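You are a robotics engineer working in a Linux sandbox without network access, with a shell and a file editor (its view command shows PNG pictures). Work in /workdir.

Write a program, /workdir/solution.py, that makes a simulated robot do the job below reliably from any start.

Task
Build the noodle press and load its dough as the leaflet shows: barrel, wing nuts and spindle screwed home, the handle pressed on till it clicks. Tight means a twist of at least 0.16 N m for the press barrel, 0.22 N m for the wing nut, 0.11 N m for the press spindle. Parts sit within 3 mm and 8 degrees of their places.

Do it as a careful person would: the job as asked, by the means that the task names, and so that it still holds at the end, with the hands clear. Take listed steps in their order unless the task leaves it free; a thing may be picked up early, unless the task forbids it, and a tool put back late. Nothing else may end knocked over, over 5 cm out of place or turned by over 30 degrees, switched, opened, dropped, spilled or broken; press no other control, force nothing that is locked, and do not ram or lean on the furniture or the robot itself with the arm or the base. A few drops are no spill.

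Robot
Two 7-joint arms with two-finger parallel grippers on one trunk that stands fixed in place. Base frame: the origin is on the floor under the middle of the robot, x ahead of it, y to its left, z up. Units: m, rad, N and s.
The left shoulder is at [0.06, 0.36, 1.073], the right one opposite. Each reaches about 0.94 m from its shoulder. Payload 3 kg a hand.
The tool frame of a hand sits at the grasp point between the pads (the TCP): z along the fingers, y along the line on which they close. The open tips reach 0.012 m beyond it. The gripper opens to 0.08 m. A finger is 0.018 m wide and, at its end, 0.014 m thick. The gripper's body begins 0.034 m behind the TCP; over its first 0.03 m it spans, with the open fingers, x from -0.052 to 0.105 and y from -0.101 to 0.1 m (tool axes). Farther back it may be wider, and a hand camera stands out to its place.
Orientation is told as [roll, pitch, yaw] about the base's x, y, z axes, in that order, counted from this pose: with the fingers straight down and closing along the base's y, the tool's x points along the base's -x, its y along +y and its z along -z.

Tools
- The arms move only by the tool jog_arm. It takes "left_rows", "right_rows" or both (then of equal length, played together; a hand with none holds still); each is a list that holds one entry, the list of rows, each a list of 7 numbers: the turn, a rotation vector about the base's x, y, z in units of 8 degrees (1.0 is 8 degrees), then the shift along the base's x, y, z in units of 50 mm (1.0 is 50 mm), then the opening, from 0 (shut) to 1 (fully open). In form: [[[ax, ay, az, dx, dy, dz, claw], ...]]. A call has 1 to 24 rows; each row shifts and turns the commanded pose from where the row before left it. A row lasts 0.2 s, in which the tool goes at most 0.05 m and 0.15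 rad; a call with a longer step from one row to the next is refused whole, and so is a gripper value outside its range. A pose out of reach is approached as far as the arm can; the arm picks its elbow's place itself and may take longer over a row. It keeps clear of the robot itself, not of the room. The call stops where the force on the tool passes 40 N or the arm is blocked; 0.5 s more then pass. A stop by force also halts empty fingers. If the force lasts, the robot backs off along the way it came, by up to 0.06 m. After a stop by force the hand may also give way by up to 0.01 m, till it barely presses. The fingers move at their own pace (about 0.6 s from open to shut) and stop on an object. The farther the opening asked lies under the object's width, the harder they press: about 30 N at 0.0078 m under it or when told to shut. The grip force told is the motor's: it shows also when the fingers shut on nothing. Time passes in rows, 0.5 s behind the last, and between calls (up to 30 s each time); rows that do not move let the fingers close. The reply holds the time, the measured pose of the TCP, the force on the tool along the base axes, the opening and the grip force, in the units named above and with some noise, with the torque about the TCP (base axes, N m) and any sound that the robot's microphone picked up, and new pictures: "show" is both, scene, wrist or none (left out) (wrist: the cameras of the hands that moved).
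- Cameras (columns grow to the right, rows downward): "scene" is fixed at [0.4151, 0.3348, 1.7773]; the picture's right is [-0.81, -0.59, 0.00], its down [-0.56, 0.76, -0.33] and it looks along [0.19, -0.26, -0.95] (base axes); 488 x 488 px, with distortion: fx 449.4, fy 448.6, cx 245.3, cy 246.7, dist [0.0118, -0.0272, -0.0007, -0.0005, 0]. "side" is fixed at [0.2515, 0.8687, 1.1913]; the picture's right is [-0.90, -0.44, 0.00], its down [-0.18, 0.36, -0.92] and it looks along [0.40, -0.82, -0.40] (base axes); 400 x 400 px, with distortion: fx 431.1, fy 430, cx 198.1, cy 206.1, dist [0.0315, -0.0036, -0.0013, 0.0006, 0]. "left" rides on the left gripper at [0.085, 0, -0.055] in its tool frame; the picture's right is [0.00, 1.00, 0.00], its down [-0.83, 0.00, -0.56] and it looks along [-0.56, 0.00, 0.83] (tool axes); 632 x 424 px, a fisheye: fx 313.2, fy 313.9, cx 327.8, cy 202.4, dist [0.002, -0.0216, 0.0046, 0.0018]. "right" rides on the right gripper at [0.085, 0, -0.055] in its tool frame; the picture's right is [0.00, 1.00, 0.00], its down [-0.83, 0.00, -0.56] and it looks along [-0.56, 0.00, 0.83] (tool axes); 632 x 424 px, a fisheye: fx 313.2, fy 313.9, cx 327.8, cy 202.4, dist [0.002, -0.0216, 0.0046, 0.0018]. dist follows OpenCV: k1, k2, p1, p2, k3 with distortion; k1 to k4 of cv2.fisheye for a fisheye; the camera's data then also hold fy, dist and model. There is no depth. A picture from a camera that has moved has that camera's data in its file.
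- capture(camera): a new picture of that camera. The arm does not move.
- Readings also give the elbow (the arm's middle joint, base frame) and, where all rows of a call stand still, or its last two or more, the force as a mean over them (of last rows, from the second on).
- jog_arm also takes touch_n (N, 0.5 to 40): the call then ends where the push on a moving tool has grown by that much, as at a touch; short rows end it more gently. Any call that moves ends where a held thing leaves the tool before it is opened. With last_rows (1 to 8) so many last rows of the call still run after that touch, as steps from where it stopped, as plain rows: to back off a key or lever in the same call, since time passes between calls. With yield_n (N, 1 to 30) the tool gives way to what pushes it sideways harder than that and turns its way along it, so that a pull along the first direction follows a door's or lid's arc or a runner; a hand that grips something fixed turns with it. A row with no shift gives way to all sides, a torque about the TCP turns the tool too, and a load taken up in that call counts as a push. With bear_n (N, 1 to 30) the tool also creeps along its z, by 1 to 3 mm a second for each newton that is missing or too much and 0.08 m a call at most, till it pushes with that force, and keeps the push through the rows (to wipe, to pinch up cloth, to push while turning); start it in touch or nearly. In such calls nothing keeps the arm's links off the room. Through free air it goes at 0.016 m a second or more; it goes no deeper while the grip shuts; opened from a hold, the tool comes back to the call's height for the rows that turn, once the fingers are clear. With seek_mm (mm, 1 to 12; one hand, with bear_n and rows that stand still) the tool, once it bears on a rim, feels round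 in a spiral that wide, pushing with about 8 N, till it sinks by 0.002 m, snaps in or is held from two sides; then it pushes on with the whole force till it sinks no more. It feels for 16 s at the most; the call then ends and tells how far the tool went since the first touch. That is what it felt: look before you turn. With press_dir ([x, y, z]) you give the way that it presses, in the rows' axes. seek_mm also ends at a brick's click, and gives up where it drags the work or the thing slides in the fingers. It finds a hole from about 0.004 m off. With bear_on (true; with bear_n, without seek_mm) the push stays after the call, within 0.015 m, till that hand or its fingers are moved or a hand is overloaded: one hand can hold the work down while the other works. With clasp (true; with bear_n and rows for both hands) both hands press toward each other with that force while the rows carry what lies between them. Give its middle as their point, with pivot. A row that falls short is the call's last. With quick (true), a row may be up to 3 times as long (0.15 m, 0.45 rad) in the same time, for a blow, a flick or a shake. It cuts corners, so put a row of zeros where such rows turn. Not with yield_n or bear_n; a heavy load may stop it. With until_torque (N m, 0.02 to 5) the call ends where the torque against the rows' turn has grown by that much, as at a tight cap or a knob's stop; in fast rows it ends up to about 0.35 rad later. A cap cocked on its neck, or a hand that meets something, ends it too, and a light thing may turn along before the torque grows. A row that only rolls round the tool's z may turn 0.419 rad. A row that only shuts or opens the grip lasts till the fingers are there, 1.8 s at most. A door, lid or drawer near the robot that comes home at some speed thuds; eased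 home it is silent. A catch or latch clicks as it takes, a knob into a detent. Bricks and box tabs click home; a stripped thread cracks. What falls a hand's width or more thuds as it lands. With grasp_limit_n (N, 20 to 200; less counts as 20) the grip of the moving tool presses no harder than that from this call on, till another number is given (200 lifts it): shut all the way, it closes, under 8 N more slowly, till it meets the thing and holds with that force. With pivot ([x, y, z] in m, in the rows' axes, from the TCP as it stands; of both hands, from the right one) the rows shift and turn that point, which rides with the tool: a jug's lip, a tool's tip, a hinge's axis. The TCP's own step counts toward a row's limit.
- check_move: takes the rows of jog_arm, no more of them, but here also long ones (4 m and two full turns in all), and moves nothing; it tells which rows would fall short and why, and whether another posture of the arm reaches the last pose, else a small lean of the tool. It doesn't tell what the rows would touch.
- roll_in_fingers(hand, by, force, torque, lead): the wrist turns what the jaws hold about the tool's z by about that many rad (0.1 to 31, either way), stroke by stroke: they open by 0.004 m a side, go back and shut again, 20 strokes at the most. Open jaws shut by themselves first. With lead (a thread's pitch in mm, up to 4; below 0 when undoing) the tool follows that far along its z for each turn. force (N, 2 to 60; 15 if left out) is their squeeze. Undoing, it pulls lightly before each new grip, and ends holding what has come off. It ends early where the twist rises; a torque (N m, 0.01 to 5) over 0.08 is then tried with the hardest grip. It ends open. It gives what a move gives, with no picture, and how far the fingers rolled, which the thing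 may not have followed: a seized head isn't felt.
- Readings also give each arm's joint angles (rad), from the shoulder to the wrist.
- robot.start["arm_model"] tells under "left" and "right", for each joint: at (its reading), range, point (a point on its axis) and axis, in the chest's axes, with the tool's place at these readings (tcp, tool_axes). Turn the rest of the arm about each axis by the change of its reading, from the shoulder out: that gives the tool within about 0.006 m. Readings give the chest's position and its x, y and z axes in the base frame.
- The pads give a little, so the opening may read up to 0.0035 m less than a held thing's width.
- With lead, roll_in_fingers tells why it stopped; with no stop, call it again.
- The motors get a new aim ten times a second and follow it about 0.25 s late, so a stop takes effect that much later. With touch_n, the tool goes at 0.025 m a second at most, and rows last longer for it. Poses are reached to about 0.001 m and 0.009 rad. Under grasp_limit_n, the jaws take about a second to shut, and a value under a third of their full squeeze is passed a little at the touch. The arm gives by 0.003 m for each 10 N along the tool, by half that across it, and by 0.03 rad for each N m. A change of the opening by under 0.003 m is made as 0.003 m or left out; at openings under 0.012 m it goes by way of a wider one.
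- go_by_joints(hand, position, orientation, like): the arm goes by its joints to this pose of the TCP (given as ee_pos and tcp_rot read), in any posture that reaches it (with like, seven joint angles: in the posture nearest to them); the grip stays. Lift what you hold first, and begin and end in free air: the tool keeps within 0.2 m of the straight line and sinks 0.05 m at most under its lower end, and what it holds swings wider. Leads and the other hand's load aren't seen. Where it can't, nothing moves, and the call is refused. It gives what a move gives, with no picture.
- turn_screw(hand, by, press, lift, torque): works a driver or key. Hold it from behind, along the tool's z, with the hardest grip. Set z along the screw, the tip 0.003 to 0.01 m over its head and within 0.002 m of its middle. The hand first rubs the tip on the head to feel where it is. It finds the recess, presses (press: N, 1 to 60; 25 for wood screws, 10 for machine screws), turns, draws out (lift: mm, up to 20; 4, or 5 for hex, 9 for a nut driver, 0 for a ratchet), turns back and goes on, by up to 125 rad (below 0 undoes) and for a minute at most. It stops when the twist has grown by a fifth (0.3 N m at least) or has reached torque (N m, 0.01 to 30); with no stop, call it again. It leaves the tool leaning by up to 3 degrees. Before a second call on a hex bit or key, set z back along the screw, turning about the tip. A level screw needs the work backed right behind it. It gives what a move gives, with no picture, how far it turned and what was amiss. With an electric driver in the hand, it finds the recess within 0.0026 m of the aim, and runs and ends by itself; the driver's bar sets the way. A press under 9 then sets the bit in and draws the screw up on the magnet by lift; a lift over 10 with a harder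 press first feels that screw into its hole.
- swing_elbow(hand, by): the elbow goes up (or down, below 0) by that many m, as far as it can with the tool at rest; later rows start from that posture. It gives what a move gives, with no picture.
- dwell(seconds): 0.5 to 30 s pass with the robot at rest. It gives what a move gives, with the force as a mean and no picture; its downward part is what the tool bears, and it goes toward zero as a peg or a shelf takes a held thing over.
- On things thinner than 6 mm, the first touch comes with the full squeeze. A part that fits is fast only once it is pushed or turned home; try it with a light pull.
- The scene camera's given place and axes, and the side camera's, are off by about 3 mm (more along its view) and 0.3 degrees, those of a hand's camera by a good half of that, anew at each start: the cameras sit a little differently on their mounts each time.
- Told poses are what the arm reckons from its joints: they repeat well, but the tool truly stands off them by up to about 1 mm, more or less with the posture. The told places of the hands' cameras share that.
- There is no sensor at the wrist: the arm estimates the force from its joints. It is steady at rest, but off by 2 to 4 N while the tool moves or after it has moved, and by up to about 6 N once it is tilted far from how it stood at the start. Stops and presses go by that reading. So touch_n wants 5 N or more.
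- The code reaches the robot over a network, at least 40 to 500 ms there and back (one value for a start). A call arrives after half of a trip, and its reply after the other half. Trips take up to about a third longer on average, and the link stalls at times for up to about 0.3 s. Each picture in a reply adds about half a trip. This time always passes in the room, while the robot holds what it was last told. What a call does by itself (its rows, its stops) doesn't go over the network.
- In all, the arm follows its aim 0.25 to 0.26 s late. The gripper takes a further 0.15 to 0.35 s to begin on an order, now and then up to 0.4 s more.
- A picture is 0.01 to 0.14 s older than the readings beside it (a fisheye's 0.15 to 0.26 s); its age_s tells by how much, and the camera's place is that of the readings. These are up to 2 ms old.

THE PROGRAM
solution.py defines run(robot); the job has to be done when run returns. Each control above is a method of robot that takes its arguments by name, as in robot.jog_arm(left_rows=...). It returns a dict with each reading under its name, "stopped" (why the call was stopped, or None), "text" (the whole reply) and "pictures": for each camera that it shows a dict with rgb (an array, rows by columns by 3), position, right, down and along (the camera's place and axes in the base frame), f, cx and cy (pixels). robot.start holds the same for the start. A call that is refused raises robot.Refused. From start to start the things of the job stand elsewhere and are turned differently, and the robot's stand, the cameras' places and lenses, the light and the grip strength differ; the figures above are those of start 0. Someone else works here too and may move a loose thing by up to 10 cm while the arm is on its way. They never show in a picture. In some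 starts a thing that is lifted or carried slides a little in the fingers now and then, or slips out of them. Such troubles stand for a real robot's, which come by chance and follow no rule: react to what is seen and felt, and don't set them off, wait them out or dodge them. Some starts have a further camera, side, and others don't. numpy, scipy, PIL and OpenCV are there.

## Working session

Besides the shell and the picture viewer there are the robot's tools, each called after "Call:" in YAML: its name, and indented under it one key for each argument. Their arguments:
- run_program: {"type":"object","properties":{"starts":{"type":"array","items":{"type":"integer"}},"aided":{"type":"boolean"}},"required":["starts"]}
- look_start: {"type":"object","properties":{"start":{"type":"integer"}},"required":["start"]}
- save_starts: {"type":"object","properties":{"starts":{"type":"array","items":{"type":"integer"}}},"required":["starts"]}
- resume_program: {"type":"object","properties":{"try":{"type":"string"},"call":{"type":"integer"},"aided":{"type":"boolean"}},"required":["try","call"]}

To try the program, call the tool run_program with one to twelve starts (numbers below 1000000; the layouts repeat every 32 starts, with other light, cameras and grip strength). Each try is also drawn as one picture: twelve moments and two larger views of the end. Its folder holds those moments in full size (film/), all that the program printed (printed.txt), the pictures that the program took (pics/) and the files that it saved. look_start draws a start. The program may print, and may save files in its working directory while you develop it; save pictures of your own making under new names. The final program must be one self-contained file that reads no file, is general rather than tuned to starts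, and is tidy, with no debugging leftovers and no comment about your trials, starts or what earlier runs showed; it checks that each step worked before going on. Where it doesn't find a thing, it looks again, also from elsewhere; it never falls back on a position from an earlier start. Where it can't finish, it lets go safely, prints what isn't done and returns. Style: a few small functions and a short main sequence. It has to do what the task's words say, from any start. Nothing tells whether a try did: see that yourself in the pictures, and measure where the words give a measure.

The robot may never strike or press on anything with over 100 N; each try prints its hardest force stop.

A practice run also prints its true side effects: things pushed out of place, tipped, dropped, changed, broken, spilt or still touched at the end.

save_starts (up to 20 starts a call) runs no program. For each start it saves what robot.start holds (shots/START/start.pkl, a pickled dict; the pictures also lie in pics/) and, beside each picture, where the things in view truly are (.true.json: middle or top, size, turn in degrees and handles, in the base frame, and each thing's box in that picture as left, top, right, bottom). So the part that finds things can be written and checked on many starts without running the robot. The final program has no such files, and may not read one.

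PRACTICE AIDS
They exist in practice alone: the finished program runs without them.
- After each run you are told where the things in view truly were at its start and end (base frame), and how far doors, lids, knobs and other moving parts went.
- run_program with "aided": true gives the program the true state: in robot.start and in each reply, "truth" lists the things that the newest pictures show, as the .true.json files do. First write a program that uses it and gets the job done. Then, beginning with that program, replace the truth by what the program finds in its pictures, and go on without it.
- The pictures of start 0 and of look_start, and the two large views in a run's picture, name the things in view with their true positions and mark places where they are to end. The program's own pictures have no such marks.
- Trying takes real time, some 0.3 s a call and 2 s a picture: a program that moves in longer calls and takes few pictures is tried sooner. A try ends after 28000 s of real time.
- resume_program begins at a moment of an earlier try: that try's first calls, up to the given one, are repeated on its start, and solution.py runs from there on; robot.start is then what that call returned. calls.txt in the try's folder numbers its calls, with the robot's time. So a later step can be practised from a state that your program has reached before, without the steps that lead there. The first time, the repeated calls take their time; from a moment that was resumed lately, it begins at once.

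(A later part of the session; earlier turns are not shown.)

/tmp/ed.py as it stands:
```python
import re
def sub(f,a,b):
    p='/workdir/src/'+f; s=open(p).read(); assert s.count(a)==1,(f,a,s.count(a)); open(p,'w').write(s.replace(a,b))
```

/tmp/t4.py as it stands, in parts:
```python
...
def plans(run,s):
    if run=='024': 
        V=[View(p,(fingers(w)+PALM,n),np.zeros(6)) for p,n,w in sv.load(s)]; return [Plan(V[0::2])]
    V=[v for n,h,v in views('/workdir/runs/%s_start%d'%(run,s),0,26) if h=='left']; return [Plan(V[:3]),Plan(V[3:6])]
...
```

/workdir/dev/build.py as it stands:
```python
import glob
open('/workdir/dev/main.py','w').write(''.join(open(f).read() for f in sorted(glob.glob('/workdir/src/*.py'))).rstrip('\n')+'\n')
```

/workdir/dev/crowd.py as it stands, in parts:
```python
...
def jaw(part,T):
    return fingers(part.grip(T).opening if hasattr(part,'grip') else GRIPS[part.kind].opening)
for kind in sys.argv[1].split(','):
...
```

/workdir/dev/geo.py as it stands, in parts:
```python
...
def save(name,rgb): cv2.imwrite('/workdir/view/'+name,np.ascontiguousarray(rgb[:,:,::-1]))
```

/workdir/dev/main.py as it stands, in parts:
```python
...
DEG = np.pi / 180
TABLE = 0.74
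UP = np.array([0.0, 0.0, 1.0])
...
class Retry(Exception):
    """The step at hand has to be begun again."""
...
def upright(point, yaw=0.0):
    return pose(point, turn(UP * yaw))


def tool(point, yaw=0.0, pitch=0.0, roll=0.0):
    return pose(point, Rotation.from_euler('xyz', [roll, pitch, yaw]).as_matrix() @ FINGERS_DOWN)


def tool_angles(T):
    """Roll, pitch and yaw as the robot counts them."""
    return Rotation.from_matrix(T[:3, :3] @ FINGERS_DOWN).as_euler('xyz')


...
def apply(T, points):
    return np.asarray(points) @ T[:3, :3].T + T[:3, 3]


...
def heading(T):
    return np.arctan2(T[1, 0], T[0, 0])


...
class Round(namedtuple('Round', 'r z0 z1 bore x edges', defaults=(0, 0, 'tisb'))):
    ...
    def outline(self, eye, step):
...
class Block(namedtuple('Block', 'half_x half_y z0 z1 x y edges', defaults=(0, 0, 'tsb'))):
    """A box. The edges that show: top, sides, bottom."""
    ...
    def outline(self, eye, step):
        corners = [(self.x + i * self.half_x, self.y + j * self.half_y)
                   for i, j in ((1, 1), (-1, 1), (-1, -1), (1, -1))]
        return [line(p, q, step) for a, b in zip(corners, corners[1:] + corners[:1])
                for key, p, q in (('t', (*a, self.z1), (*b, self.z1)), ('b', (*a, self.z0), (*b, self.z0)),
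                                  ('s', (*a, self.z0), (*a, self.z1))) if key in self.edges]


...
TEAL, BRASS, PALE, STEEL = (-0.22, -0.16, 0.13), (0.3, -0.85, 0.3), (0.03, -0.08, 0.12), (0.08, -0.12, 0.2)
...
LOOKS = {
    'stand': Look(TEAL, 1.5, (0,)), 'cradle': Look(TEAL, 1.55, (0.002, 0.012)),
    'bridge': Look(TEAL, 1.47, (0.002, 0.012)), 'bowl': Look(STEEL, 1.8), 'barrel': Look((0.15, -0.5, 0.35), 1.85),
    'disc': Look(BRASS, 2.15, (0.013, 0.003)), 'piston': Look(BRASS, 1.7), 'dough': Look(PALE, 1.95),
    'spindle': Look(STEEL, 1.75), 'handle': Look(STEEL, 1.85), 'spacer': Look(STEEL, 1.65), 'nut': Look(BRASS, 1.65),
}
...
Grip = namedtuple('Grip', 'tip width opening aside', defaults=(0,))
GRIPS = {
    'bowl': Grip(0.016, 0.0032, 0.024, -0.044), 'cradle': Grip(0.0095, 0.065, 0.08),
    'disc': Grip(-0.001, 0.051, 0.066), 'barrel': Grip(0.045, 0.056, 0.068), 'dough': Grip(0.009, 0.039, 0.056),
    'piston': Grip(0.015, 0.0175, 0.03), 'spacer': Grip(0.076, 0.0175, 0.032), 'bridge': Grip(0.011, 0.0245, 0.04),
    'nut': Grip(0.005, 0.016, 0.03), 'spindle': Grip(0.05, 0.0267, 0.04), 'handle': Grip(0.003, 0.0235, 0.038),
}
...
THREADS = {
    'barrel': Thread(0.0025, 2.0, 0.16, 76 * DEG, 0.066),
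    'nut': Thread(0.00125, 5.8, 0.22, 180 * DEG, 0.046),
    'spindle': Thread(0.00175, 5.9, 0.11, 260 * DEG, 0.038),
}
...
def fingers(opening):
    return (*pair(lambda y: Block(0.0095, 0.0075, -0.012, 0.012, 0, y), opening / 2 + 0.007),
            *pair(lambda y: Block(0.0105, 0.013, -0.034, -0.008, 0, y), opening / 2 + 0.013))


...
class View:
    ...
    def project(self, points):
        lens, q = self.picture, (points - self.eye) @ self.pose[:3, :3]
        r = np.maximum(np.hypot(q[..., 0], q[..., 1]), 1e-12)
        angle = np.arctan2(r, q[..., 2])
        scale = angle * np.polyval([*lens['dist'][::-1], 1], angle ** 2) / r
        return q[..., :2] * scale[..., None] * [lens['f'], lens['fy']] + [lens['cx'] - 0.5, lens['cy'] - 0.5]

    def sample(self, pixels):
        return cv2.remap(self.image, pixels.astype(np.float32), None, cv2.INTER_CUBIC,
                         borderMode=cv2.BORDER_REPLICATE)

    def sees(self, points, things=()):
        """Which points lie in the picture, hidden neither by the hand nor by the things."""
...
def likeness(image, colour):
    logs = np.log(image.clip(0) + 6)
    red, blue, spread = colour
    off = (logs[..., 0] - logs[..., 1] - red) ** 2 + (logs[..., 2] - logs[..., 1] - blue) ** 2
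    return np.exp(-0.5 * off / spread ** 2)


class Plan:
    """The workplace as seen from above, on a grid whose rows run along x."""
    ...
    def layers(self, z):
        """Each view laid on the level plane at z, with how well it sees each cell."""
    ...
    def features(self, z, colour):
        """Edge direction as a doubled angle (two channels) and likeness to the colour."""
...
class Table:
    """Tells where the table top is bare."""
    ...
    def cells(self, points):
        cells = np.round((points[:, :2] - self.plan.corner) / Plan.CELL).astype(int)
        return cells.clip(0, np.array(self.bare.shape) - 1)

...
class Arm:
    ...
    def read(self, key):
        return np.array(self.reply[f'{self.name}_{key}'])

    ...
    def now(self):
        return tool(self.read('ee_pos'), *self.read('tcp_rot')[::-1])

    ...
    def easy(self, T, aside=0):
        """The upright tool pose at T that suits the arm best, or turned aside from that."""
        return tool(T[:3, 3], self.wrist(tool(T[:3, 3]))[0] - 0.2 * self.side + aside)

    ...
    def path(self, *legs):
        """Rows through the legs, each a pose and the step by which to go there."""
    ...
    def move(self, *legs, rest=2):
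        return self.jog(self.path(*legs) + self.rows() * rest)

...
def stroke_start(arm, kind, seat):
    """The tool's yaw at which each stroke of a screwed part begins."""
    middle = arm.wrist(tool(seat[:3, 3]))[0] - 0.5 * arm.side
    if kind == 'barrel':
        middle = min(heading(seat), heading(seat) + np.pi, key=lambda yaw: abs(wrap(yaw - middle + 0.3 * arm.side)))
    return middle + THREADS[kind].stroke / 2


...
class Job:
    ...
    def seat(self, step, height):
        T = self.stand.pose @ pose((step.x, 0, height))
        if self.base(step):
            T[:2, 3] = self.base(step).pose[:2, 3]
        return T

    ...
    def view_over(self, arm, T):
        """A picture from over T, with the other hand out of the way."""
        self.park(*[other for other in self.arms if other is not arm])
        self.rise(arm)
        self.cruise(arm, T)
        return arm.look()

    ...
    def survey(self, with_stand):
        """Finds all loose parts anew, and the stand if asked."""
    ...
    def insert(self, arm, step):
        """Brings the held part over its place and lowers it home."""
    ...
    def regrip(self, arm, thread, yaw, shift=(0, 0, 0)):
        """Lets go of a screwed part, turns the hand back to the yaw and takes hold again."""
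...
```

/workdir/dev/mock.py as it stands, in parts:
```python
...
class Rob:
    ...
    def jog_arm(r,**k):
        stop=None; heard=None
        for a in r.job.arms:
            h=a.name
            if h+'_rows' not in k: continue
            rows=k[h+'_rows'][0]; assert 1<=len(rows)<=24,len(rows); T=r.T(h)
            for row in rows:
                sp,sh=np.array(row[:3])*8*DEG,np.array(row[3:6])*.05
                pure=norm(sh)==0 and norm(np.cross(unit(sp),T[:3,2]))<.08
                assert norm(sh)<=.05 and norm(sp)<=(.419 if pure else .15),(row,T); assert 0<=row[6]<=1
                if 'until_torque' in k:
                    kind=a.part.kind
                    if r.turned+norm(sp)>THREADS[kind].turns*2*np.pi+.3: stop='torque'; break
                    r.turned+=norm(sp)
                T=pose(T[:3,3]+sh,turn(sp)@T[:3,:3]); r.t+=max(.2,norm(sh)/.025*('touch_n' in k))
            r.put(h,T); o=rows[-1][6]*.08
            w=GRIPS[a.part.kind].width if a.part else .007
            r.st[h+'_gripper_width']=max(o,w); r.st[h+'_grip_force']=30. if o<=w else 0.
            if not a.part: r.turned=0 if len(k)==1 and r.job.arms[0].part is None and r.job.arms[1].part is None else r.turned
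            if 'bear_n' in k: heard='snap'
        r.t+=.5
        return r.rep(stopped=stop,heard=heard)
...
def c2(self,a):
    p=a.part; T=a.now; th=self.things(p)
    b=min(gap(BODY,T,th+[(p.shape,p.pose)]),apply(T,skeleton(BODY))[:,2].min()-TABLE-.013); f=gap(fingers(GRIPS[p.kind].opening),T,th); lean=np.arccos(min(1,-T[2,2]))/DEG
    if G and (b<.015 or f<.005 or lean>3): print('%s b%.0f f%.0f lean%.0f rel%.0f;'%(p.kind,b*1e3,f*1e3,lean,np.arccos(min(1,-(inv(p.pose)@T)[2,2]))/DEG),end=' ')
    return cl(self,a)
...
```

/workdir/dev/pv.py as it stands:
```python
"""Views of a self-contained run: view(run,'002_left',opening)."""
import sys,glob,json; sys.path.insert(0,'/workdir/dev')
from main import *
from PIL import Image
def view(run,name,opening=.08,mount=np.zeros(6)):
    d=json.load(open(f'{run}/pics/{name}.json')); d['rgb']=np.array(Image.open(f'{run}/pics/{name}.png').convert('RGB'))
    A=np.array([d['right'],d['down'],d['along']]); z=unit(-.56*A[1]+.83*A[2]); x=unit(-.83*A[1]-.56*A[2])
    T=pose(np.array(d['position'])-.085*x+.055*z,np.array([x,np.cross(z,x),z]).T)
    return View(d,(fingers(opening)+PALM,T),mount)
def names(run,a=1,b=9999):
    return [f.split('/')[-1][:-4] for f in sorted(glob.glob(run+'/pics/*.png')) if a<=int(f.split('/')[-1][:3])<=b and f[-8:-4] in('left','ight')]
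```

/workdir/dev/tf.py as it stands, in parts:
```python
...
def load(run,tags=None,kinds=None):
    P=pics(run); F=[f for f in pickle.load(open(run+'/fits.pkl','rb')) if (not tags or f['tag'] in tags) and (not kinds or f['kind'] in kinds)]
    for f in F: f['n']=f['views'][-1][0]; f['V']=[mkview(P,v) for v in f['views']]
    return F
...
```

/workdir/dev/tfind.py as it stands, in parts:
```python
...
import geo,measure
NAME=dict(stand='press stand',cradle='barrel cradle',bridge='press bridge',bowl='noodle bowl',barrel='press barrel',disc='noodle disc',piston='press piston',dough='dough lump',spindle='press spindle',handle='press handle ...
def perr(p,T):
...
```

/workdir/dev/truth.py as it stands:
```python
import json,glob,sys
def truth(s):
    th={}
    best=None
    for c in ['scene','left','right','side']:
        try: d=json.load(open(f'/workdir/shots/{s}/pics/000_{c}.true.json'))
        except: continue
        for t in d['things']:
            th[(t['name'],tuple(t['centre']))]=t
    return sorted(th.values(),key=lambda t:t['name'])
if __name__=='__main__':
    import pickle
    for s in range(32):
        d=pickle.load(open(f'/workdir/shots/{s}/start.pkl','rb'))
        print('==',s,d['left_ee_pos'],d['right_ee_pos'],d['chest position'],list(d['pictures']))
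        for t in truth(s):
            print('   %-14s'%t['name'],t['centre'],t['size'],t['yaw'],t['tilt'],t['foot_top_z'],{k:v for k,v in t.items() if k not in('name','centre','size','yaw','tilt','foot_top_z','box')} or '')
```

```bash
cd /workdir; cat > dev/tbare.py <<'EOF'
"""Caches the log-colour layers of each saved survey."""
import sys,pickle,os; sys.path.insert(0,'/workdir/dev')
from pv import *
from truth import truth
out={}
for run in sorted(glob.glob('/workdir/runs/0[23]*_start*')):
    n=int(run.split('/')[-1][:3]); s=int(run.split('start')[1])
    if n<24: continue
    V={'left':[],'right':[]}
    for nm in names(run,1,30):
        v=view(run,nm); T=v.hand[1]
        if abs(T[2,3]-1.06)<.004 and abs(tool_angles(T)[2])<.05 and min(abs(T[1,3]-.3),abs(T[1,3]+.22))<.004 and len(V[nm[4:]])<4: V[nm[4:]].append(nm)
    if min(map(len,V.values()))>=3: out[run]=(s,V)
pickle.dump(out,open('/workdir/dev/surveys.pkl','wb')); print(len(out),[(r.split('/')[-1],len(v[1]['left'])) for r,v in out.items()])
EOF
python3 dev/tbare.py
```

```text
66 [('024_start0', 3), ('024_start1', 3), ('024_start10', 3), ('024_start11', 3), ('024_start2', 3), ('024_start3', 3), ('024_start4', 3), ('024_start5', 3), ('024_start6', 3), ('024_start7', 3), ('024_start8', 3), ('024_start9', 3), ('025_start0', 3), ('025_start1', 3), ('026_start0', 3), ('026_start1', 3), ('026_start2', 3), ('026_start5', 3), ('027_start18', 3), ('027_start19', 3), ('027_start20', 3), ('027_start21', 3), ('027_start24', 3), ('027_start26', 3), ('027_start27', 3), ('027_start29', 3), ('029_start34', 3), ('029_start36', 3), ('029_start53', 3), ('029_start58', 3), ('032_start103', 4), ('032_start105', 4), ('032_start119', 4), ('032_start122', 4), ('032_start130', 4), ('032_start147', 4), ('032_start149', 4), ('032_start157',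 4), ('032_start18', 4), ('032_start22', 4), ('032_start34', 4), ('032_start4', 4), ('033_start105', 4), ('033_start126', 4), ('033_start149', 4), ('033_start34', 4), ('034_start119', 4), ('034_start120', 4), ('034_start147', 4), ('034_start157', 4), ('035_start119', 4), ('035_start2', 4), ('035_start21', 4), ('035_start30', 4), ('036_start227', 4), ('036_start231', 4), ('036_start233', 4), ('036_start242', 4), ('037_start230', 4), ('037_start232', 4), ('037_start234', 4), ('037_start235', 4), ('037_start236', 4), ('037_start237', 4), ('037_start238', 4), ('037_start239', 4)]
```

```bash
cd /workdir; cat > /tmp/tb2.py <<'EOF'
import sys,pickle; sys.path.insert(0,'/workdir/dev')
from pv import *
from truth import truth
S=pickle.load(open('/workdir/dev/surveys.pkl','rb')); seen=set(); tiles=[]
for run,(s,N) in sorted(S.items(),reverse=True):
    if s in seen: continue
    seen.add(s)
    t=[t for t in truth(s%32) if t['name']=='press stand'][0]; stand=upright([*t['centre'][:2],TABLE],t['yaw']*DEG)
    V={h:[view(run,n) for n in N[h]] for h in N}
    around = apply(stand, outline([Block(0.105, 0.075, 0, 0, edges='t')], UP, 0.004)[:, :3])
    ref={}
    for h in V:
        c=np.vstack([v.sample(v.project(around)[None])[0][v.sees(around)] for v in V[h]]); r,g,b=np.log(np.median(c,axis=0)+6); ref[h]=(r-g,b-g)
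    plan=Plan(V['left']+V['right']); hs=['left']*len(V['left'])+['right']*len(V['right'])
    tot=0;w=.03; top=0
    for (im,wt),h in zip(plan.layers(TABLE),hs):
        tot=tot+likeness(im,(*ref[h],.15))*wt; w=w+wt; top=top+im*wt[...,None]
    lk=cv2.GaussianBlur((tot/w).astype(np.float32),(0,0),.8); top=(top/w[...,None])
    img=np.zeros(lk.shape+(3,),np.uint8); img[lk>.35]=(255,0,0); img[lk>.45]=(255,200,0); img[lk>.55]=(120,160,255); img[lk>.65]=(255,255,255)
    a=((np.array([[.3,-.45],[.9,.6]])-plan.corner)/plan.CELL).astype(int).clip(0)
    tile=cv2.resize(img[a[0,0]:a[1,0],a[0,1]:a[1,1]][::-1,::-1],(280,160),interpolation=cv2.INTER_AREA)
    cv2.putText(tile,str(s),(2,14),0,.5,(0,160,0),2); tiles.append(tile)
    print(s,np.round([*ref['left'],*ref['right']],2),end='; ')
while len(tiles)%6: tiles.append(tiles[0]*0)
Image.fromarray(np.vstack([np.hstack(tiles[i:i+6]) for i in range(0,len(tiles),6)])).save('/workdir/view/bare.png')
EOF
time python3 /tmp/tb2.py
```

```text
239 [ 0.22 -0.31  0.19 -0.27]; 238 [ 0.32 -0.4   0.29 -0.39]; 237 [ 0.25 -0.35  0.19 -0.29]; 236 [ 0.21 -0.38  0.23 -0.38]; 235 [ 0.38 -0.39  0.24 -0.26]; 234 [ 0.23 -0.32  0.21 -0.28]; 232 [ 0.28 -0.39  0.26 -0.35]; 230 [ 0.26 -0.37  0.22 -0.32]; 242 [ 0.23 -0.37  0.23 -0.33]; 233 [ 0.31 -0.39  0.24 -0.33]; 231 [ 0.22 -0.32  0.2  -0.27]; 227 [ 0.24 -0.39  0.22 -0.37]; 30 [ 0.24 -0.36  0.18 -0.27]; 21 [ 0.25 -0.3   0.23 -0.25]; 2 [ 0.28 -0.41  0.23 -0.33]; 119 [ 0.25 -0.33  0.29 -0.35]; 157 [ 0.27 -0.37  0.22 -0.28]; 147 [ 0.2  -0.29  0.19 -0.27]; 120 [ 0.25 -0.32  0.24 -0.26]; 34 [ 0.25 -0.36  0.24 -0.34]; 149 [ 0.24 -0.34  0.2  -0.32]; 126 [ 0.3  -0.39  0.24 -0.33]; 105 [ 0.22 -0.33  0.21 -0.31]; 4 [ 0.27 -0.35  0.2  -0.29]; 22 [ 0.26 -0.33  0.26 -0.33]; 18 [ 0.25 -0.33  0.22 -0.29]; 130 [ 0.28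 -0.38  0.21 -0.32]; 122 [ 0.3  -0.36  0.27 -0.3 ]; 103 [ 0.23 -0.3   0.19 -0.25]; 58 [ 0.28 -0.38  0.26 -0.34]; 53 [ 0.21 -0.39  0.2  -0.32]; 36 [ 0.19 -0.34  0.21 -0.31]; 29 [ 0.23 -0.32  0.18 -0.21]; 27 [ 0.31 -0.45  0.27 -0.41]; 26 [ 0.23 -0.37  0.26 -0.37]; 24 [ 0.21 -0.33  0.21 -0.32]; 20 [ 0.27 -0.4   0.24 -0.33]; 19 [ 0.23 -0.33  0.22 -0.34]; 5 [ 0.27 -0.34  0.18 -0.25]; 1 [ 0.29 -0.42  0.25 -0.38]; 0 [ 0.16 -0.28  0.18 -0.26]; 9 [ 0.21 -0.36  0.16 -0.31]; 8 [ 0.27 -0.38  0.2  -0.32]; 7 [ 0.22 -0.29  0.26 -0.28]; 6 [ 0.25 -0.4   0.25 -0.38]; 3 [ 0.26 -0.38  0.27 -0.38]; 11 [ 0.24 -0.34  0.23 -0.32]; 10 [ 0.23 -0.35  0.22 -0.31]; 
real	0m14.690s
user	0m17.123s
sys	0m0.618s
```

View /workdir/view/bare.png

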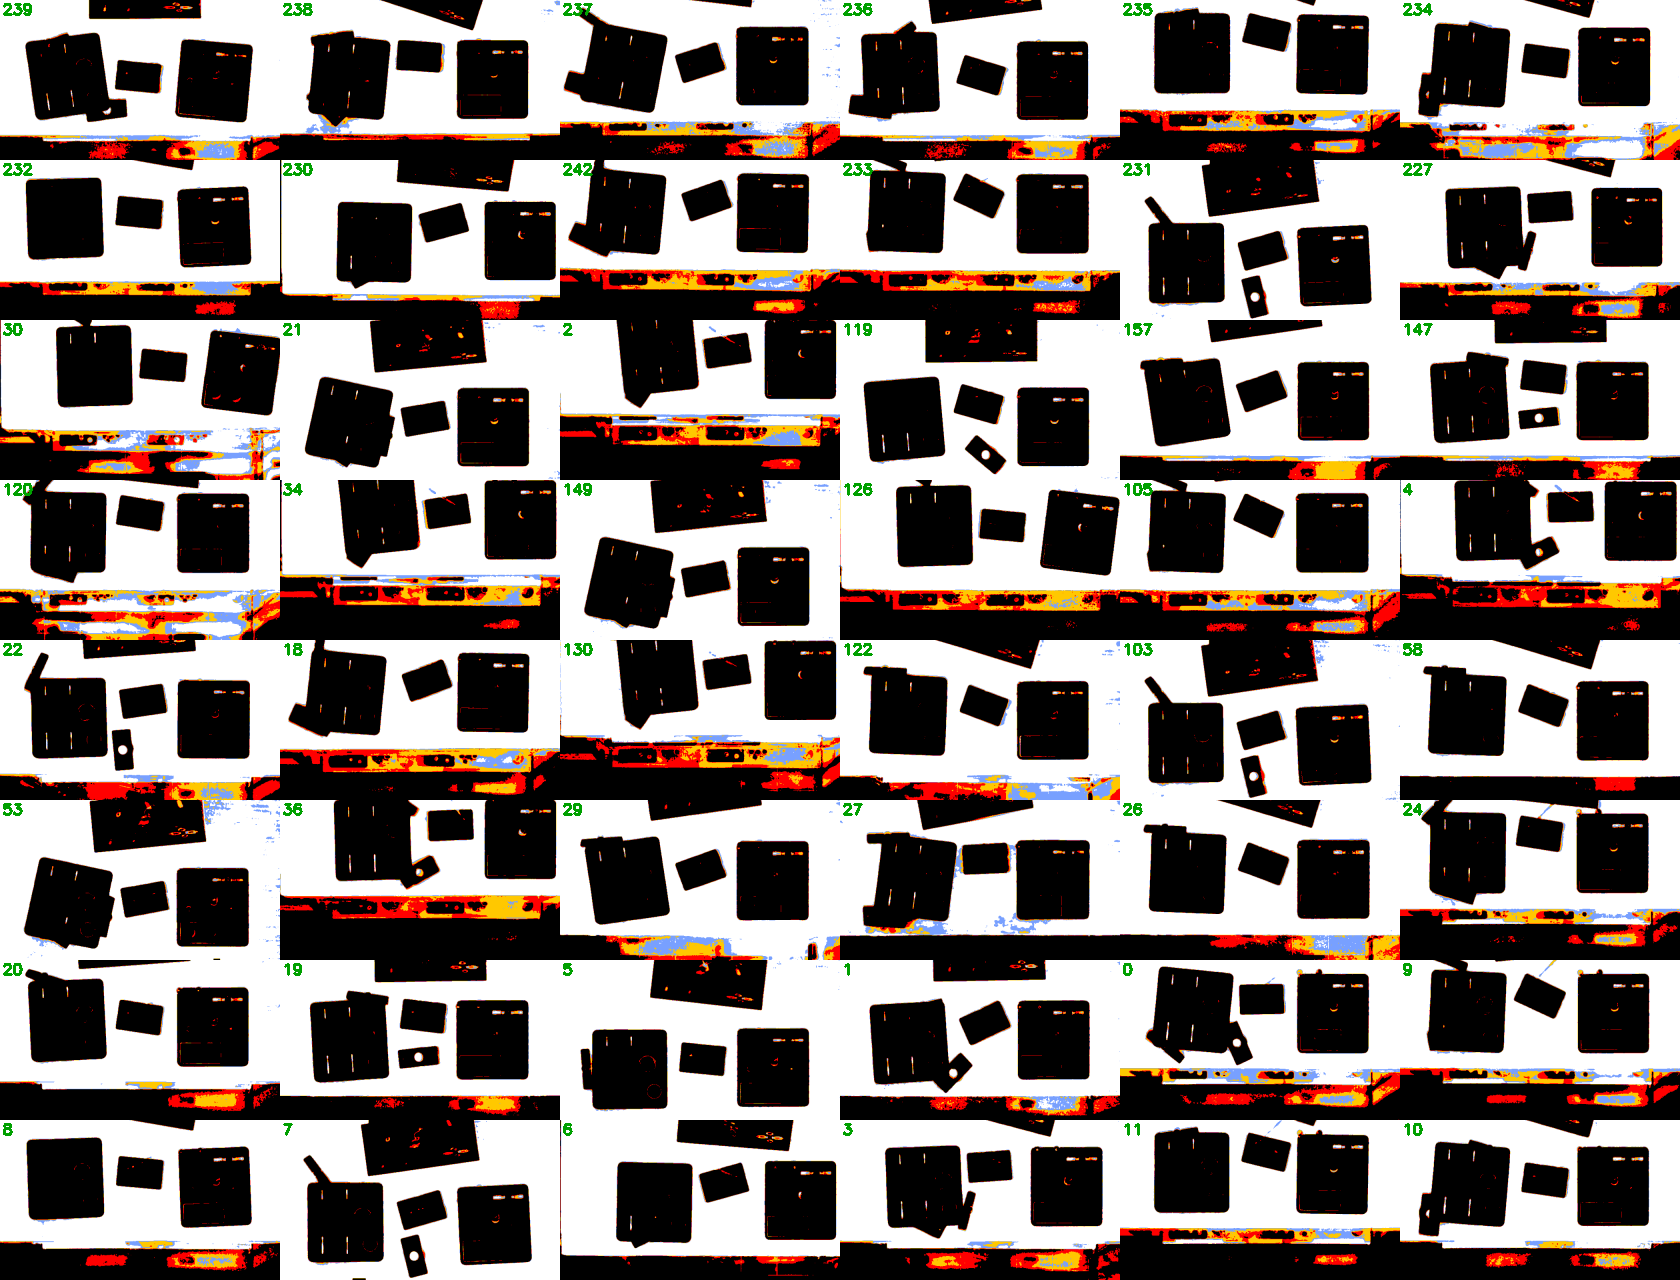

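```bash
cd /workdir; cat > /tmp/tb3.py <<'EOF'
import sys,pickle; sys.path.insert(0,'/workdir/dev')
from pv import *
from truth import truth
S=pickle.load(open('/workdir/dev/surveys.pkl','rb')); seen=set(); tiles=[]
for run,(s,N) in sorted(S.items(),reverse=True):
    if s in seen: continue
    seen.add(s); TR=truth(s%32)
    t=[t for t in TR if t['name']=='press stand'][0]; stand=upright([*t['centre'][:2],TABLE],t['yaw']*DEG)
    V={h:[view(run,n) for n in N[h]] for h in N}
    around = apply(stand, outline([Block(0.105, 0.075, 0, 0, edges='t')], UP, 0.004)[:, :3])
    plan=Plan(V['left']+V['right'])
    tot=0;w=.03; top=0
    for (im,wt) in plan.layers(TABLE):
        w=w+wt; top=top+im*wt[...,None]
    top=(top/w[...,None]); a=((np.array([[.25,-.45],[.9,.6]])-plan.corner)/plan.CELL).astype(int).clip(0)
    g=np.log(top.mean(2)+6)[:,a[0,1]:a[1,1]]; prof=np.median(g[4:]-g[:-4],axis=1); x=plan.corner[0]+plan.CELL*(np.arange(len(prof))+2)
    ok=(x>.28)&(x<stand[0,3]); e=x[ok][prof[ok].argmax()]
    near=min(t['centre'][0] for t in TR if 'tray' not in t['name'])
    print('%d edge %.3f step %.2f near %.3f diff %.3f'%(s,e,prof[ok].max(),near,near-e),end='; ')
    tile=cv2.resize(top.clip(0,255).astype(np.uint8)[a[0,0]:a[1,0],a[0,1]:a[1,1]][::-1,::-1],(280,173),interpolation=cv2.INTER_AREA)
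    cv2.putText(tile,str(s),(2,14),0,.5,(0,255,0),2); r=int((.9-e)/.65*173); tile[r,:30]=(255,255,0); tiles.append(tile)
while len(tiles)%6: tiles.append(tiles[0]*0)
Image.fromarray(np.vstack([np.hstack(tiles[i:i+6]) for i in range(0,len(tiles),6)])).save('/workdir/view/bare.png')
EOF
time python3 /tmp/tb3.py
```

```text
239 edge 0.393 step 0.35 near 0.484 diff 0.091; 238 edge 0.397 step 0.24 near 0.498 diff 0.101; 237 edge 0.446 step 0.47 near 0.540 diff 0.094; 236 edge 0.393 step 0.28 near 0.496 diff 0.103; 235 edge 0.494 step 0.48 near 0.594 diff 0.100; 234 edge 0.444 step 0.31 near 0.538 diff 0.094; 232 edge 0.446 step 0.40 near 0.545 diff 0.099; 230 edge 0.395 step 0.18 near 0.477 diff 0.082; 242 edge 0.497 step 0.48 near 0.592 diff 0.095; 233 edge 0.493 step 0.40 near 0.597 diff 0.104; 231 edge 0.292 step 0.27 near 0.387 diff 0.095; 227 edge 0.443 step 0.45 near 0.512 diff 0.069; 30 edge 0.494 step 0.46 near 0.594 diff 0.100; 21 edge 0.295 step 0.23 near 0.400 diff 0.105; 2 edge 0.545 step 0.32 near 0.645 diff 0.100; 119 edge 0.297 step 0.18 near 0.393 diff 0.096; 157 edge 0.392 step 0.22 near 0.500 diff 0.108; 147 edge 0.392 step 0.24 near 0.500 diff 0.108; 120 edge 0.495 step 0.39 near 0.561 diff 0.066; 34 edge 0.544 step 0.20 near 0.645 diff 0.101; 149 edge 0.297 step 0.13 near 0.400 diff 0.103; 126 edge 0.494 step 0.55 near 0.594 diff 0.100; 105 edge 0.496 step 0.33 near 0.597 diff 0.101; 4 edge 0.542 step 0.27 near 0.623 diff 0.081; 22 edge 0.393 step 0.18 near 0.485 diff 0.092; 18 edge 0.498 step 0.25 near 0.592 diff 0.094; 130 edge 0.541 step 0.35 near 0.645 diff 0.104; 122 edge 0.394 step 0.27 near 0.500 diff 0.106; 103 edge 0.294 step 0.30 near 0.387 diff 0.093; 58 edge 0.392 step 0.40 near 0.500 diff 0.108; 53 edge 0.294 step 0.44 near 0.400 diff 0.106;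 36 edge 0.545 step 0.43 near 0.623 diff 0.078; 29 edge 0.291 step 0.31 near 0.500 diff 0.209; 27 edge 0.394 step 0.35 near 0.456 diff 0.062; 26 edge 0.398 step 0.32 near 0.500 diff 0.102; 24 edge 0.494 step 0.44 near 0.561 diff 0.067; 20 edge 0.294 step 0.39 near 0.550 diff 0.256; 19 edge 0.393 step 0.46 near 0.500 diff 0.107; 5 edge 0.294 step 0.80 near 0.400 diff 0.106; 1 edge 0.394 step 0.48 near 0.474 diff 0.080; 0 edge 0.294 step 0.34 near 0.566 diff 0.272; 9 edge 0.494 step 0.29 near 0.597 diff 0.103; 8 edge 0.294 step 0.43 near 0.545 diff 0.251; 7 edge 0.296 step 0.31 near 0.387 diff 0.091; 6 edge 0.396 step 0.50 near 0.477 diff 0.081; 3 edge 0.444 step 0.24 near 0.512 diff 0.068; 11 edge 0.293 step 0.34 near 0.594 diff 0.300; 10 edge 0.446 step 0.39 near 0.538 diff 0.092; 
real	0m17.229s
user	0m20.513s
sys	0m0.702s
```

View /workdir/view/bare.png

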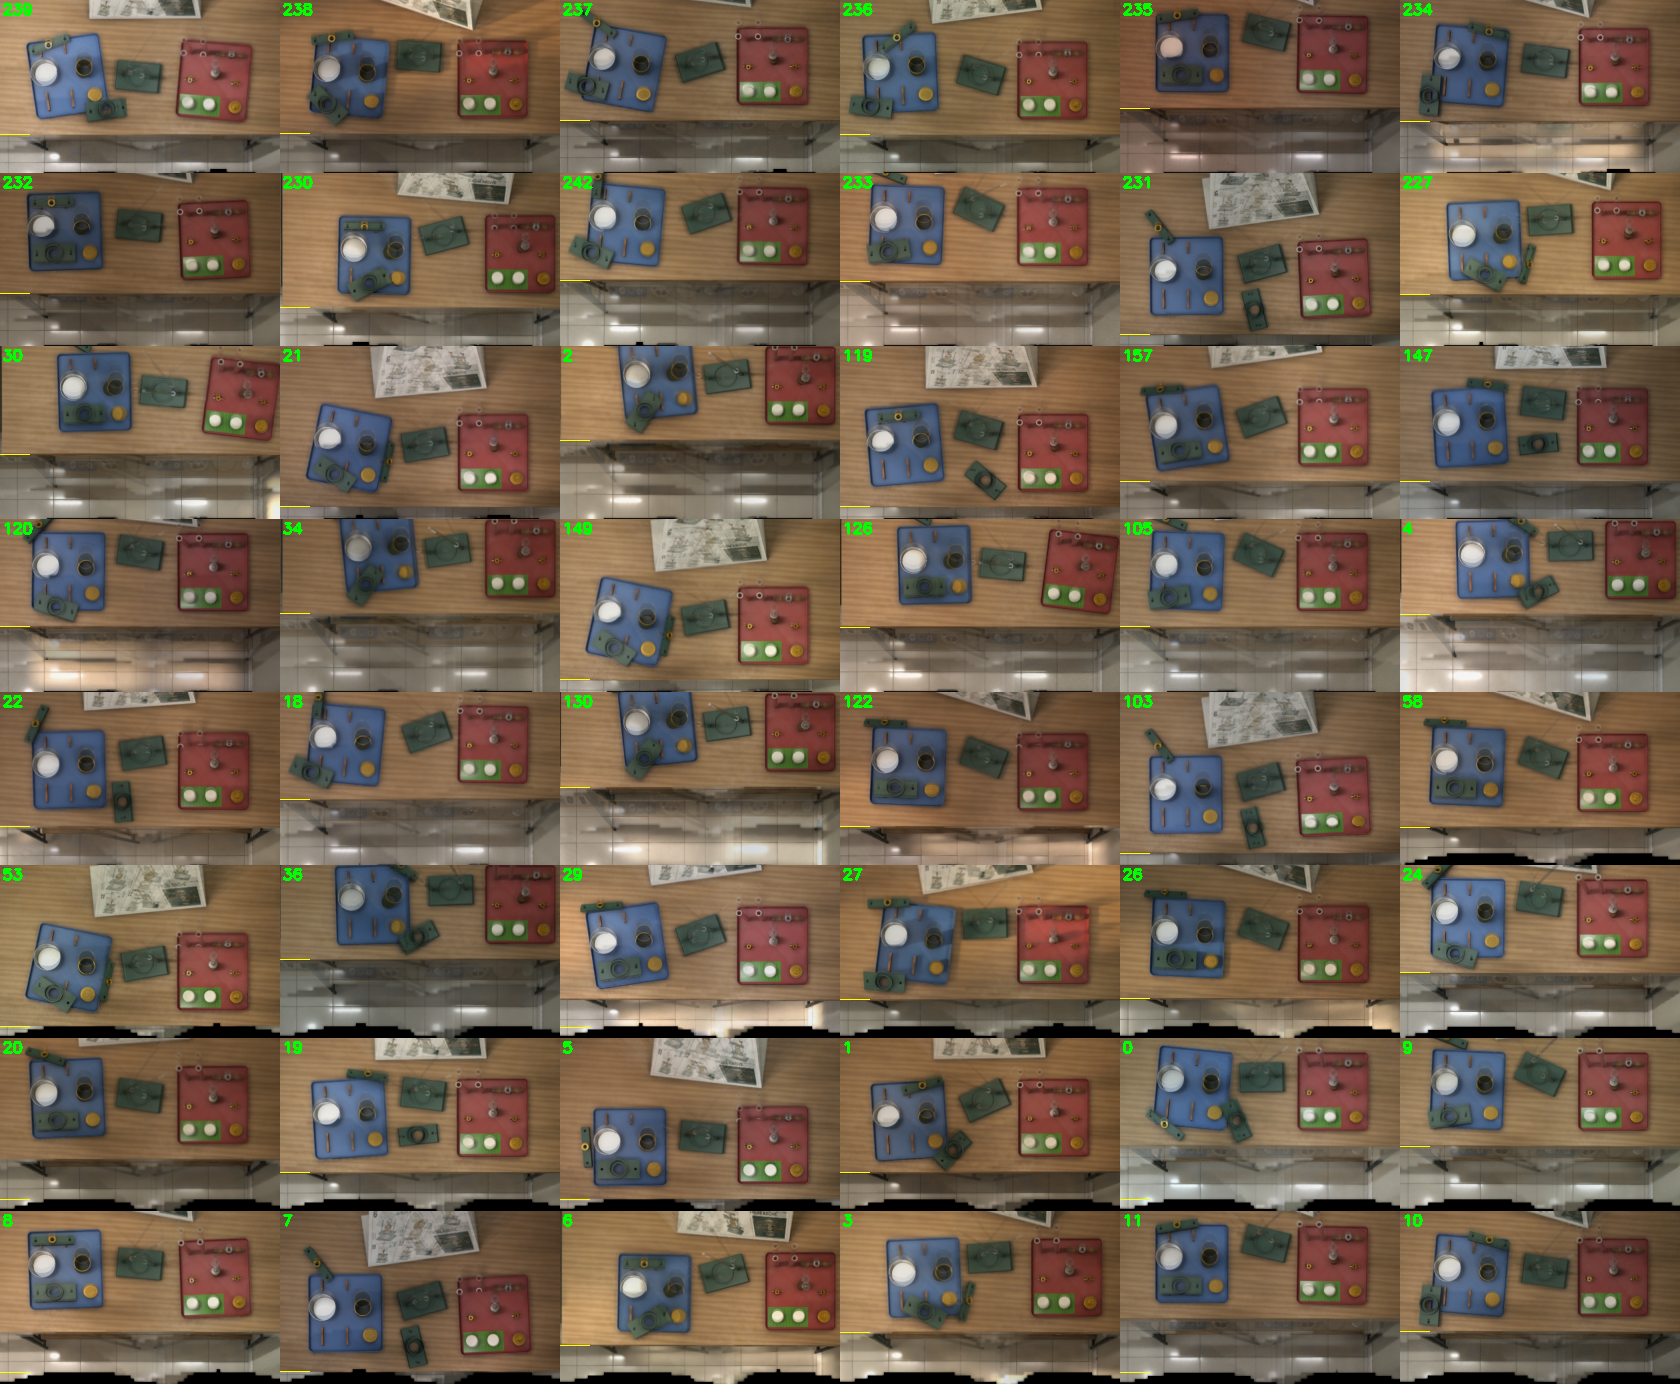

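```bash
cd /workdir; cat > /tmp/tb4.py <<'EOF'
import sys,pickle; sys.path.insert(0,'/workdir/dev')
from pv import *
from truth import truth
S=pickle.load(open('/workdir/dev/surveys.pkl','rb')); seen=set(); tiles=[]
for run,(s,N) in sorted(S.items(),reverse=True):
    if s in seen or len(N['left'])<4: continue
    seen.add(s); TR=truth(s%32)
    t=[t for t in TR if t['name']=='press stand'][0]; stand=upright([*t['centre'][:2],TABLE],t['yaw']*DEG)
    V=[view(run,n) for h in N for n in N[h]]
    plan=Plan(V); f=plan.features(TABLE,TEAL)[...,0]
    x=plan.corner[0]+plan.CELL*np.arange(len(f))
    e=np.round((np.mean([t['centre'][0] for t in TR if 'dough' in t['name']])-.1)/.05)*.05-.005
    out=[]
    for p in (np.median(f,axis=1),np.quantile(f,.35,axis=1)):
        out.append('%.3f in %.3f out %.3f'%(p[abs(x-e)<.008].max(),p[(x>e+.012)&(x<stand[0,3])].max(),p[x<e-.012].max()))
    print(s,'%.3f'%e,' | '.join(out))
EOF
time python3 /tmp/tb4.py
```

```text
239 0.395 0.756 in 0.155 out 0.688 | 0.726 in 0.105 out 0.527
238 0.395 0.660 in 0.125 out 0.567 | 0.561 in 0.075 out 0.452
237 0.445 0.727 in 0.164 out 0.629 | 0.645 in 0.113 out 0.466
236 0.395 0.665 in 0.148 out 0.654 | 0.576 in 0.116 out 0.494
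235 0.495 0.701 in 0.125 out 0.494 | 0.639 in 0.081 out 0.356
234 0.445 0.669 in 0.136 out 0.595 | 0.638 in 0.090 out 0.437
232 0.445 0.689 in 0.130 out 0.569 | 0.607 in 0.090 out 0.418
230 0.395 0.602 in 0.175 out 0.588 | 0.453 in 0.128 out 0.352
242 0.495 0.754 in 0.138 out 0.492 | 0.689 in 0.090 out 0.306
233 0.495 0.743 in 0.167 out 0.573 | 0.717 in 0.120 out 0.461
231 0.295 0.652 in 0.175 out 0.245 | 0.586 in 0.082 out 0.034
227 0.445 0.758 in 0.204 out 0.685 | 0.625 in 0.138 out 0.540
30 0.495 0.697 in 0.192 out 0.682 | 0.519 in 0.150 out 0.560
21 0.295 0.678 in 0.116 out 0.197 | 0.607 in 0.084 out 0.016
2 0.545 0.730 in 0.146 out 0.560 | 0.599 in 0.113 out 0.398
119 0.295 0.662 in 0.141 out 0.317 | 0.581 in 0.094 out 0.143
157 0.395 0.711 in 0.135 out 0.515 | 0.655 in 0.091 out 0.396
147 0.395 0.693 in 0.134 out 0.534 | 0.646 in 0.087 out 0.420
120 0.495 0.672 in 0.141 out 0.549 | 0.620 in 0.099 out 0.429
34 0.545 0.649 in 0.131 out 0.412 | 0.589 in 0.087 out 0.341
149 0.295 0.631 in 0.158 out 0.277 | 0.565 in 0.101 out 0.078
126 0.495 0.775 in 0.189 out 0.610 | 0.731 in 0.132 out 0.464
105 0.495 0.650 in 0.163 out 0.620 | 0.600 in 0.102 out 0.469
4 0.545 0.555 in 0.181 out 0.594 | 0.454 in 0.119 out 0.434
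22 0.395 0.654 in 0.173 out 0.590 | 0.549 in 0.090 out 0.441
18 0.495 0.653 in 0.133 out 0.532 | 0.559 in 0.090 out 0.366
130 0.545 0.751 in 0.168 out 0.734 | 0.634 in 0.124 out 0.641
122 0.395 0.693 in 0.146 out 0.507 | 0.648 in 0.107 out 0.267
103 0.295 0.677 in 0.147 out 0.424 | 0.610 in 0.073 out 0.174
real	0m19.078s
user	0m21.463s
sys	0m0.852s
```

```bash
cd /workdir; cat > /tmp/ed2.py <<'EOF'
import sys; sys.path.insert(0,'/tmp')
from ed import sub
import glob, os
def any_sub(a,b):
    hits=[os.path.basename(f) for f in sorted(glob.glob('/workdir/src/*.py')) if a in open(f).read()]
    assert len(hits)==1,(a,hits)
    sub(hits[0],a,b)
EOF
cat > /tmp/e2.py <<'EOF'
import sys; sys.path.insert(0,'/tmp')
from ed2 import any_sub
any_sub('''    def features(self, z, colour):
        """Edge direction as a doubled angle (two channels) and likeness to the colour."""
        total, weights = 0, 0.03
        for image, weight in self.layers(z):
''','''    def features(self, z, colours):
        """Edge direction as a doubled angle (two channels) and likeness to a colour, given for each view."""
        total, weights = 0, 0.03
        for (image, weight), colour in zip(self.layers(z), colours):
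''')
any_sub("shape[0].z1, LOOKS[kind].colour)","shape[0].z1, [LOOKS[kind].colour] * len(self.views))")
any_sub('''    """Tells where the table top is bare."""

    def __init__(self, views, stand):
        self.plan = Plan(views)
        around = apply(stand, outline([Block(0.105, 0.075, 0, 0, edges='t')], UP, 0.004)[:, :3])
        colours = np.vstack([view.sample(view.project(around)[None])[0][view.sees(around)] for view in views])
        red, green, blue = np.log(np.median(colours, axis=0) + 6)
        bare = self.plan.features(TABLE, (red - green, blue - green, 0.11))[..., 2] > 0.45
        bare = cv2.morphologyEx(bare.astype(np.uint8), cv2.MORPH_CLOSE, np.ones((3, 3)))
        self.bare = np.pad(bare[1:-1, 1:-1], 1)
''','''    """Tells where the table top is bare: behind its front edge, and coloured as it is around the stand."""

    def __init__(self, plans, stand):
        self.plan, colours = Plan([view for plan in plans for view in plan.views]), []
        around = apply(stand, outline([Block(0.105, 0.075, 0, 0, edges='t')], UP, 0.004)[:, :3])
        for plan in plans:
            seen = np.vstack([view.sample(view.project(around)[None])[0][view.sees(around)] for view in plan.views])
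            red, green, blue = np.log(np.median(seen, axis=0) + 6)
            colours += [(red - green, blue - green, 0.15)] * len(plan.views)
        features = self.plan.features(TABLE, colours)
        bare = cv2.morphologyEx((features[..., 2] > 0.45).astype(np.uint8), cv2.MORPH_CLOSE, np.ones((3, 3)))
        edges = np.median(features[:self.cells(around)[:, 0].min(), :, 0], axis=1)
        bare[:max(np.flatnonzero(edges > 0.35), default=0)] = 0
        self.bare = np.pad(bare[1:-1, 1:-1], 1)
''')
any_sub("self.table = Table([view for plan in plans for view in plan.views], self.stand.pose)","self.table = Table(plans[:2], self.stand.pose)")
any_sub('''        cells = np.round((points[:, :2] - self.plan.corner) / Plan.CELL).astype(int)
        return cells.clip(0, np.array(self.bare.shape) - 1)
''','''        cells = np.round((points[:, :2] - self.plan.corner) / Plan.CELL).astype(int)
        return cells.clip(0, self.plan.count * Plan.COARSE - 1)
''')

# wing grip
any_sub('''Grip(0.003, 0.0235, 0.038),
}
''','''Grip(0.003, 0.0235, 0.038),
}
BY_THE_WINGS = Grip(0.005, 0.0348, 0.046)
''')
any_sub('''        self.mounted = kind == 'stand'
''','''        self.mounted = kind == 'stand'

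    def grip(self, hold):
        """The grip that goes with the part's pose in the tool frame."""
        return BY_THE_WINGS if self.kind == 'nut' and abs(hold[1, 0]) > 0.75 else GRIPS[self.kind]
''')
any_sub("        width = GRIPS[self.part.kind].width\n","        width = self.part.grip(self.hold).width\n")
any_sub('''    jaws = fingers(GRIPS[part.kind].opening)
''','''    jaws = fingers(part.grip(inv(T) @ at).opening)
''')
any_sub('''    return np.inf if min(tips, body) < 0.002 else strain + 60 * max(0, 0.014 - tips) + max(0, 0.02 / body - 1)
''','''    if min(tips, body) < 0.002:
        return np.inf
    return strain + 60 * max(0, 0.014 - tips) + 2 * (tips < 0.0035) + max(0, 0.02 / body - 1)
''')
any_sub('''    """The ways to grip a part, as costs with tool poses. The handle can be taken by its bars, too."""
''','''    """The ways to grip a part, as costs with tool poses. The handle can also be taken by its bars,
    and a nut by the tips of its wings."""
''')
any_sub('''        if skew > 0.3:
            continue
''','''        if 0.51 < skew < 0.96 or skew > 0.3 and part.kind == 'handle':
            continue
''')
any_sub('''        yaws = [stroke_start(arm, part.kind, seat) - tool_angles(seat @ inv(hold))[2]]
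''','''        across = np.pi / 2 * (part.grip(hold) is BY_THE_WINGS)
        yaws = [stroke_start(arm, part.kind, seat) - across - tool_angles(seat @ inv(hold))[2]]
''')
any_sub('''        arm.opening = GRIPS[part.kind].opening
        views = [self.view_over(arm, arm.easy(part.pose))]
''','''        views = [self.view_over(arm, arm.easy(part.pose))]
''')
any_sub('''                raise Retry(f'there is no free grip on the {part.kind}')
''','''                raise Retry(f'there is no free grip on the {part.kind}')
            grip = part.grip(inv(goal) @ part.pose)
            arm.opening = grip.opening
''')
any_sub('''        arm.part = part
        if arm.now[2, 3]''','''        arm.part, arm.hold = part, inv(goal) @ part.pose
        if arm.now[2, 3]''')
any_sub("[0, 0, GRIPS[part.kind].tip + 0.005])[1] + GRIPS[part.kind].aside","[0, 0, grip.tip + 0.005])[1] + grip.aside")
any_sub("        arm.opening, arm.part = GRIPS[arm.part.kind].opening, None\n","        arm.opening, arm.part = arm.part.grip(arm.hold).opening, None\n")
any_sub('''        thread, height = THREADS[step.kind], GRIPS[step.kind].tip + 0.012
        goal = tool((*apply(arm.now @ arm.hold, UP * height)[:2], self.seat(step, step.stop + height)[2, 3]), yaw)
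''','''        thread, height, resting = THREADS[step.kind], GRIPS[step.kind].tip + 0.012, arm.now @ arm.hold
        goal = tool((*apply(resting, UP * height)[:2], self.seat(step, step.stop + height)[2, 3]), yaw)
''')
any_sub('''            arm.move((goal, 0.004), rest=0)
            self.regrip(arm, thread, yaw)
''','''            arm.move((goal, 0.004), rest=0)
            arm.hold = inv(goal) @ resting
            self.regrip(arm, thread, yaw)
''')
any_sub('''        before = arm.now
        if step.kind in THREADS:''','''        if step.kind in THREADS:''')
any_sub("heading(before @ arm.hold) + arm.yaw - tool_angles(before)[2])","heading(arm.now @ arm.hold))")
EOF
python3 /tmp/e2.py && python3 dev/build.py; sed -i 's/part.grip(T).opening/part.grip(inv(T)@part.pose).opening/' dev/crowd.py; sed -i 's/w=GRIPS\[a.part.kind\].width if a.part/w=a.part.grip(a.hold).width if a.part/; s/f=gap(fingers(GRIPS\[p.kind\].opening),T,th)/f=gap(fingers(p.grip(a.hold).opening),T,th+self.rests)/' dev/mock.py
(timeout 560 python3 dev/crowd.py nut 150 v > /tmp/c1.txt 2>&1 &); timeout 560 python3 dev/crowd.py handle,dough,disc 100 v > /tmp/c2.txt 2>&1; sleep 15; cat /tmp/c1.txt /tmp/c2.txt
```

```text
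11 [ 0.739 -0.212] [ 6. 29.] 13 [ 0.  30.   0.5] stand 273
5 [ 0.493 -0.228] [ 23. -22.] 2 [ 0.     30.      0.1736] stand 292
2 [ 0.808 -0.335] [30. 43.] 13 [7.00e-04 2.00e+01 8.72e-02] stand 341
1 [ 0.592 -0.225] [ 20. -23.] -5 [ 0.     30.      0.9659] stand 292
nut none 0.00  <1mm 0.03  <3mm 0.07 leaned 0.25 skew>.31 0.43 >.9 0.15
21 [ 0.558 -0.2  ] [-5. 43.] -10 [0. 0. 0.] stand 257
10 [ 0.703 -0.235] [30. 38.] -19 [0.0007 0.     0.2588] stand 293
27 [ 0.645 -0.19 ] [-15.  30.] -5 [0. 0. 0.] stand 242
28 [ 0.655 -0.193] [-12.  40.] -6 [0. 0. 0.] stand 230
2 [ 0.799 -0.299] [-6. 34.] -10 [0. 0. 0.] stand 305
31 [ 0.561 -0.196] [-9. 46.] -3 [0.0006 0.     0.    ] stand 249
handle none 0.00  <1mm 0.06  <3mm 0.13 leaned 0.00 skew>.31 0.00 >.9 0.00
dough none 0.00  <1mm 0.00  <3mm 0.02 leaned 0.12 
3 [0.635 0.157] [-412.  -30.] 4 [-1  0  0] stand 120
disc none 0.01  <1mm 0.01  <3mm 0.01 leaned 0.20 
```

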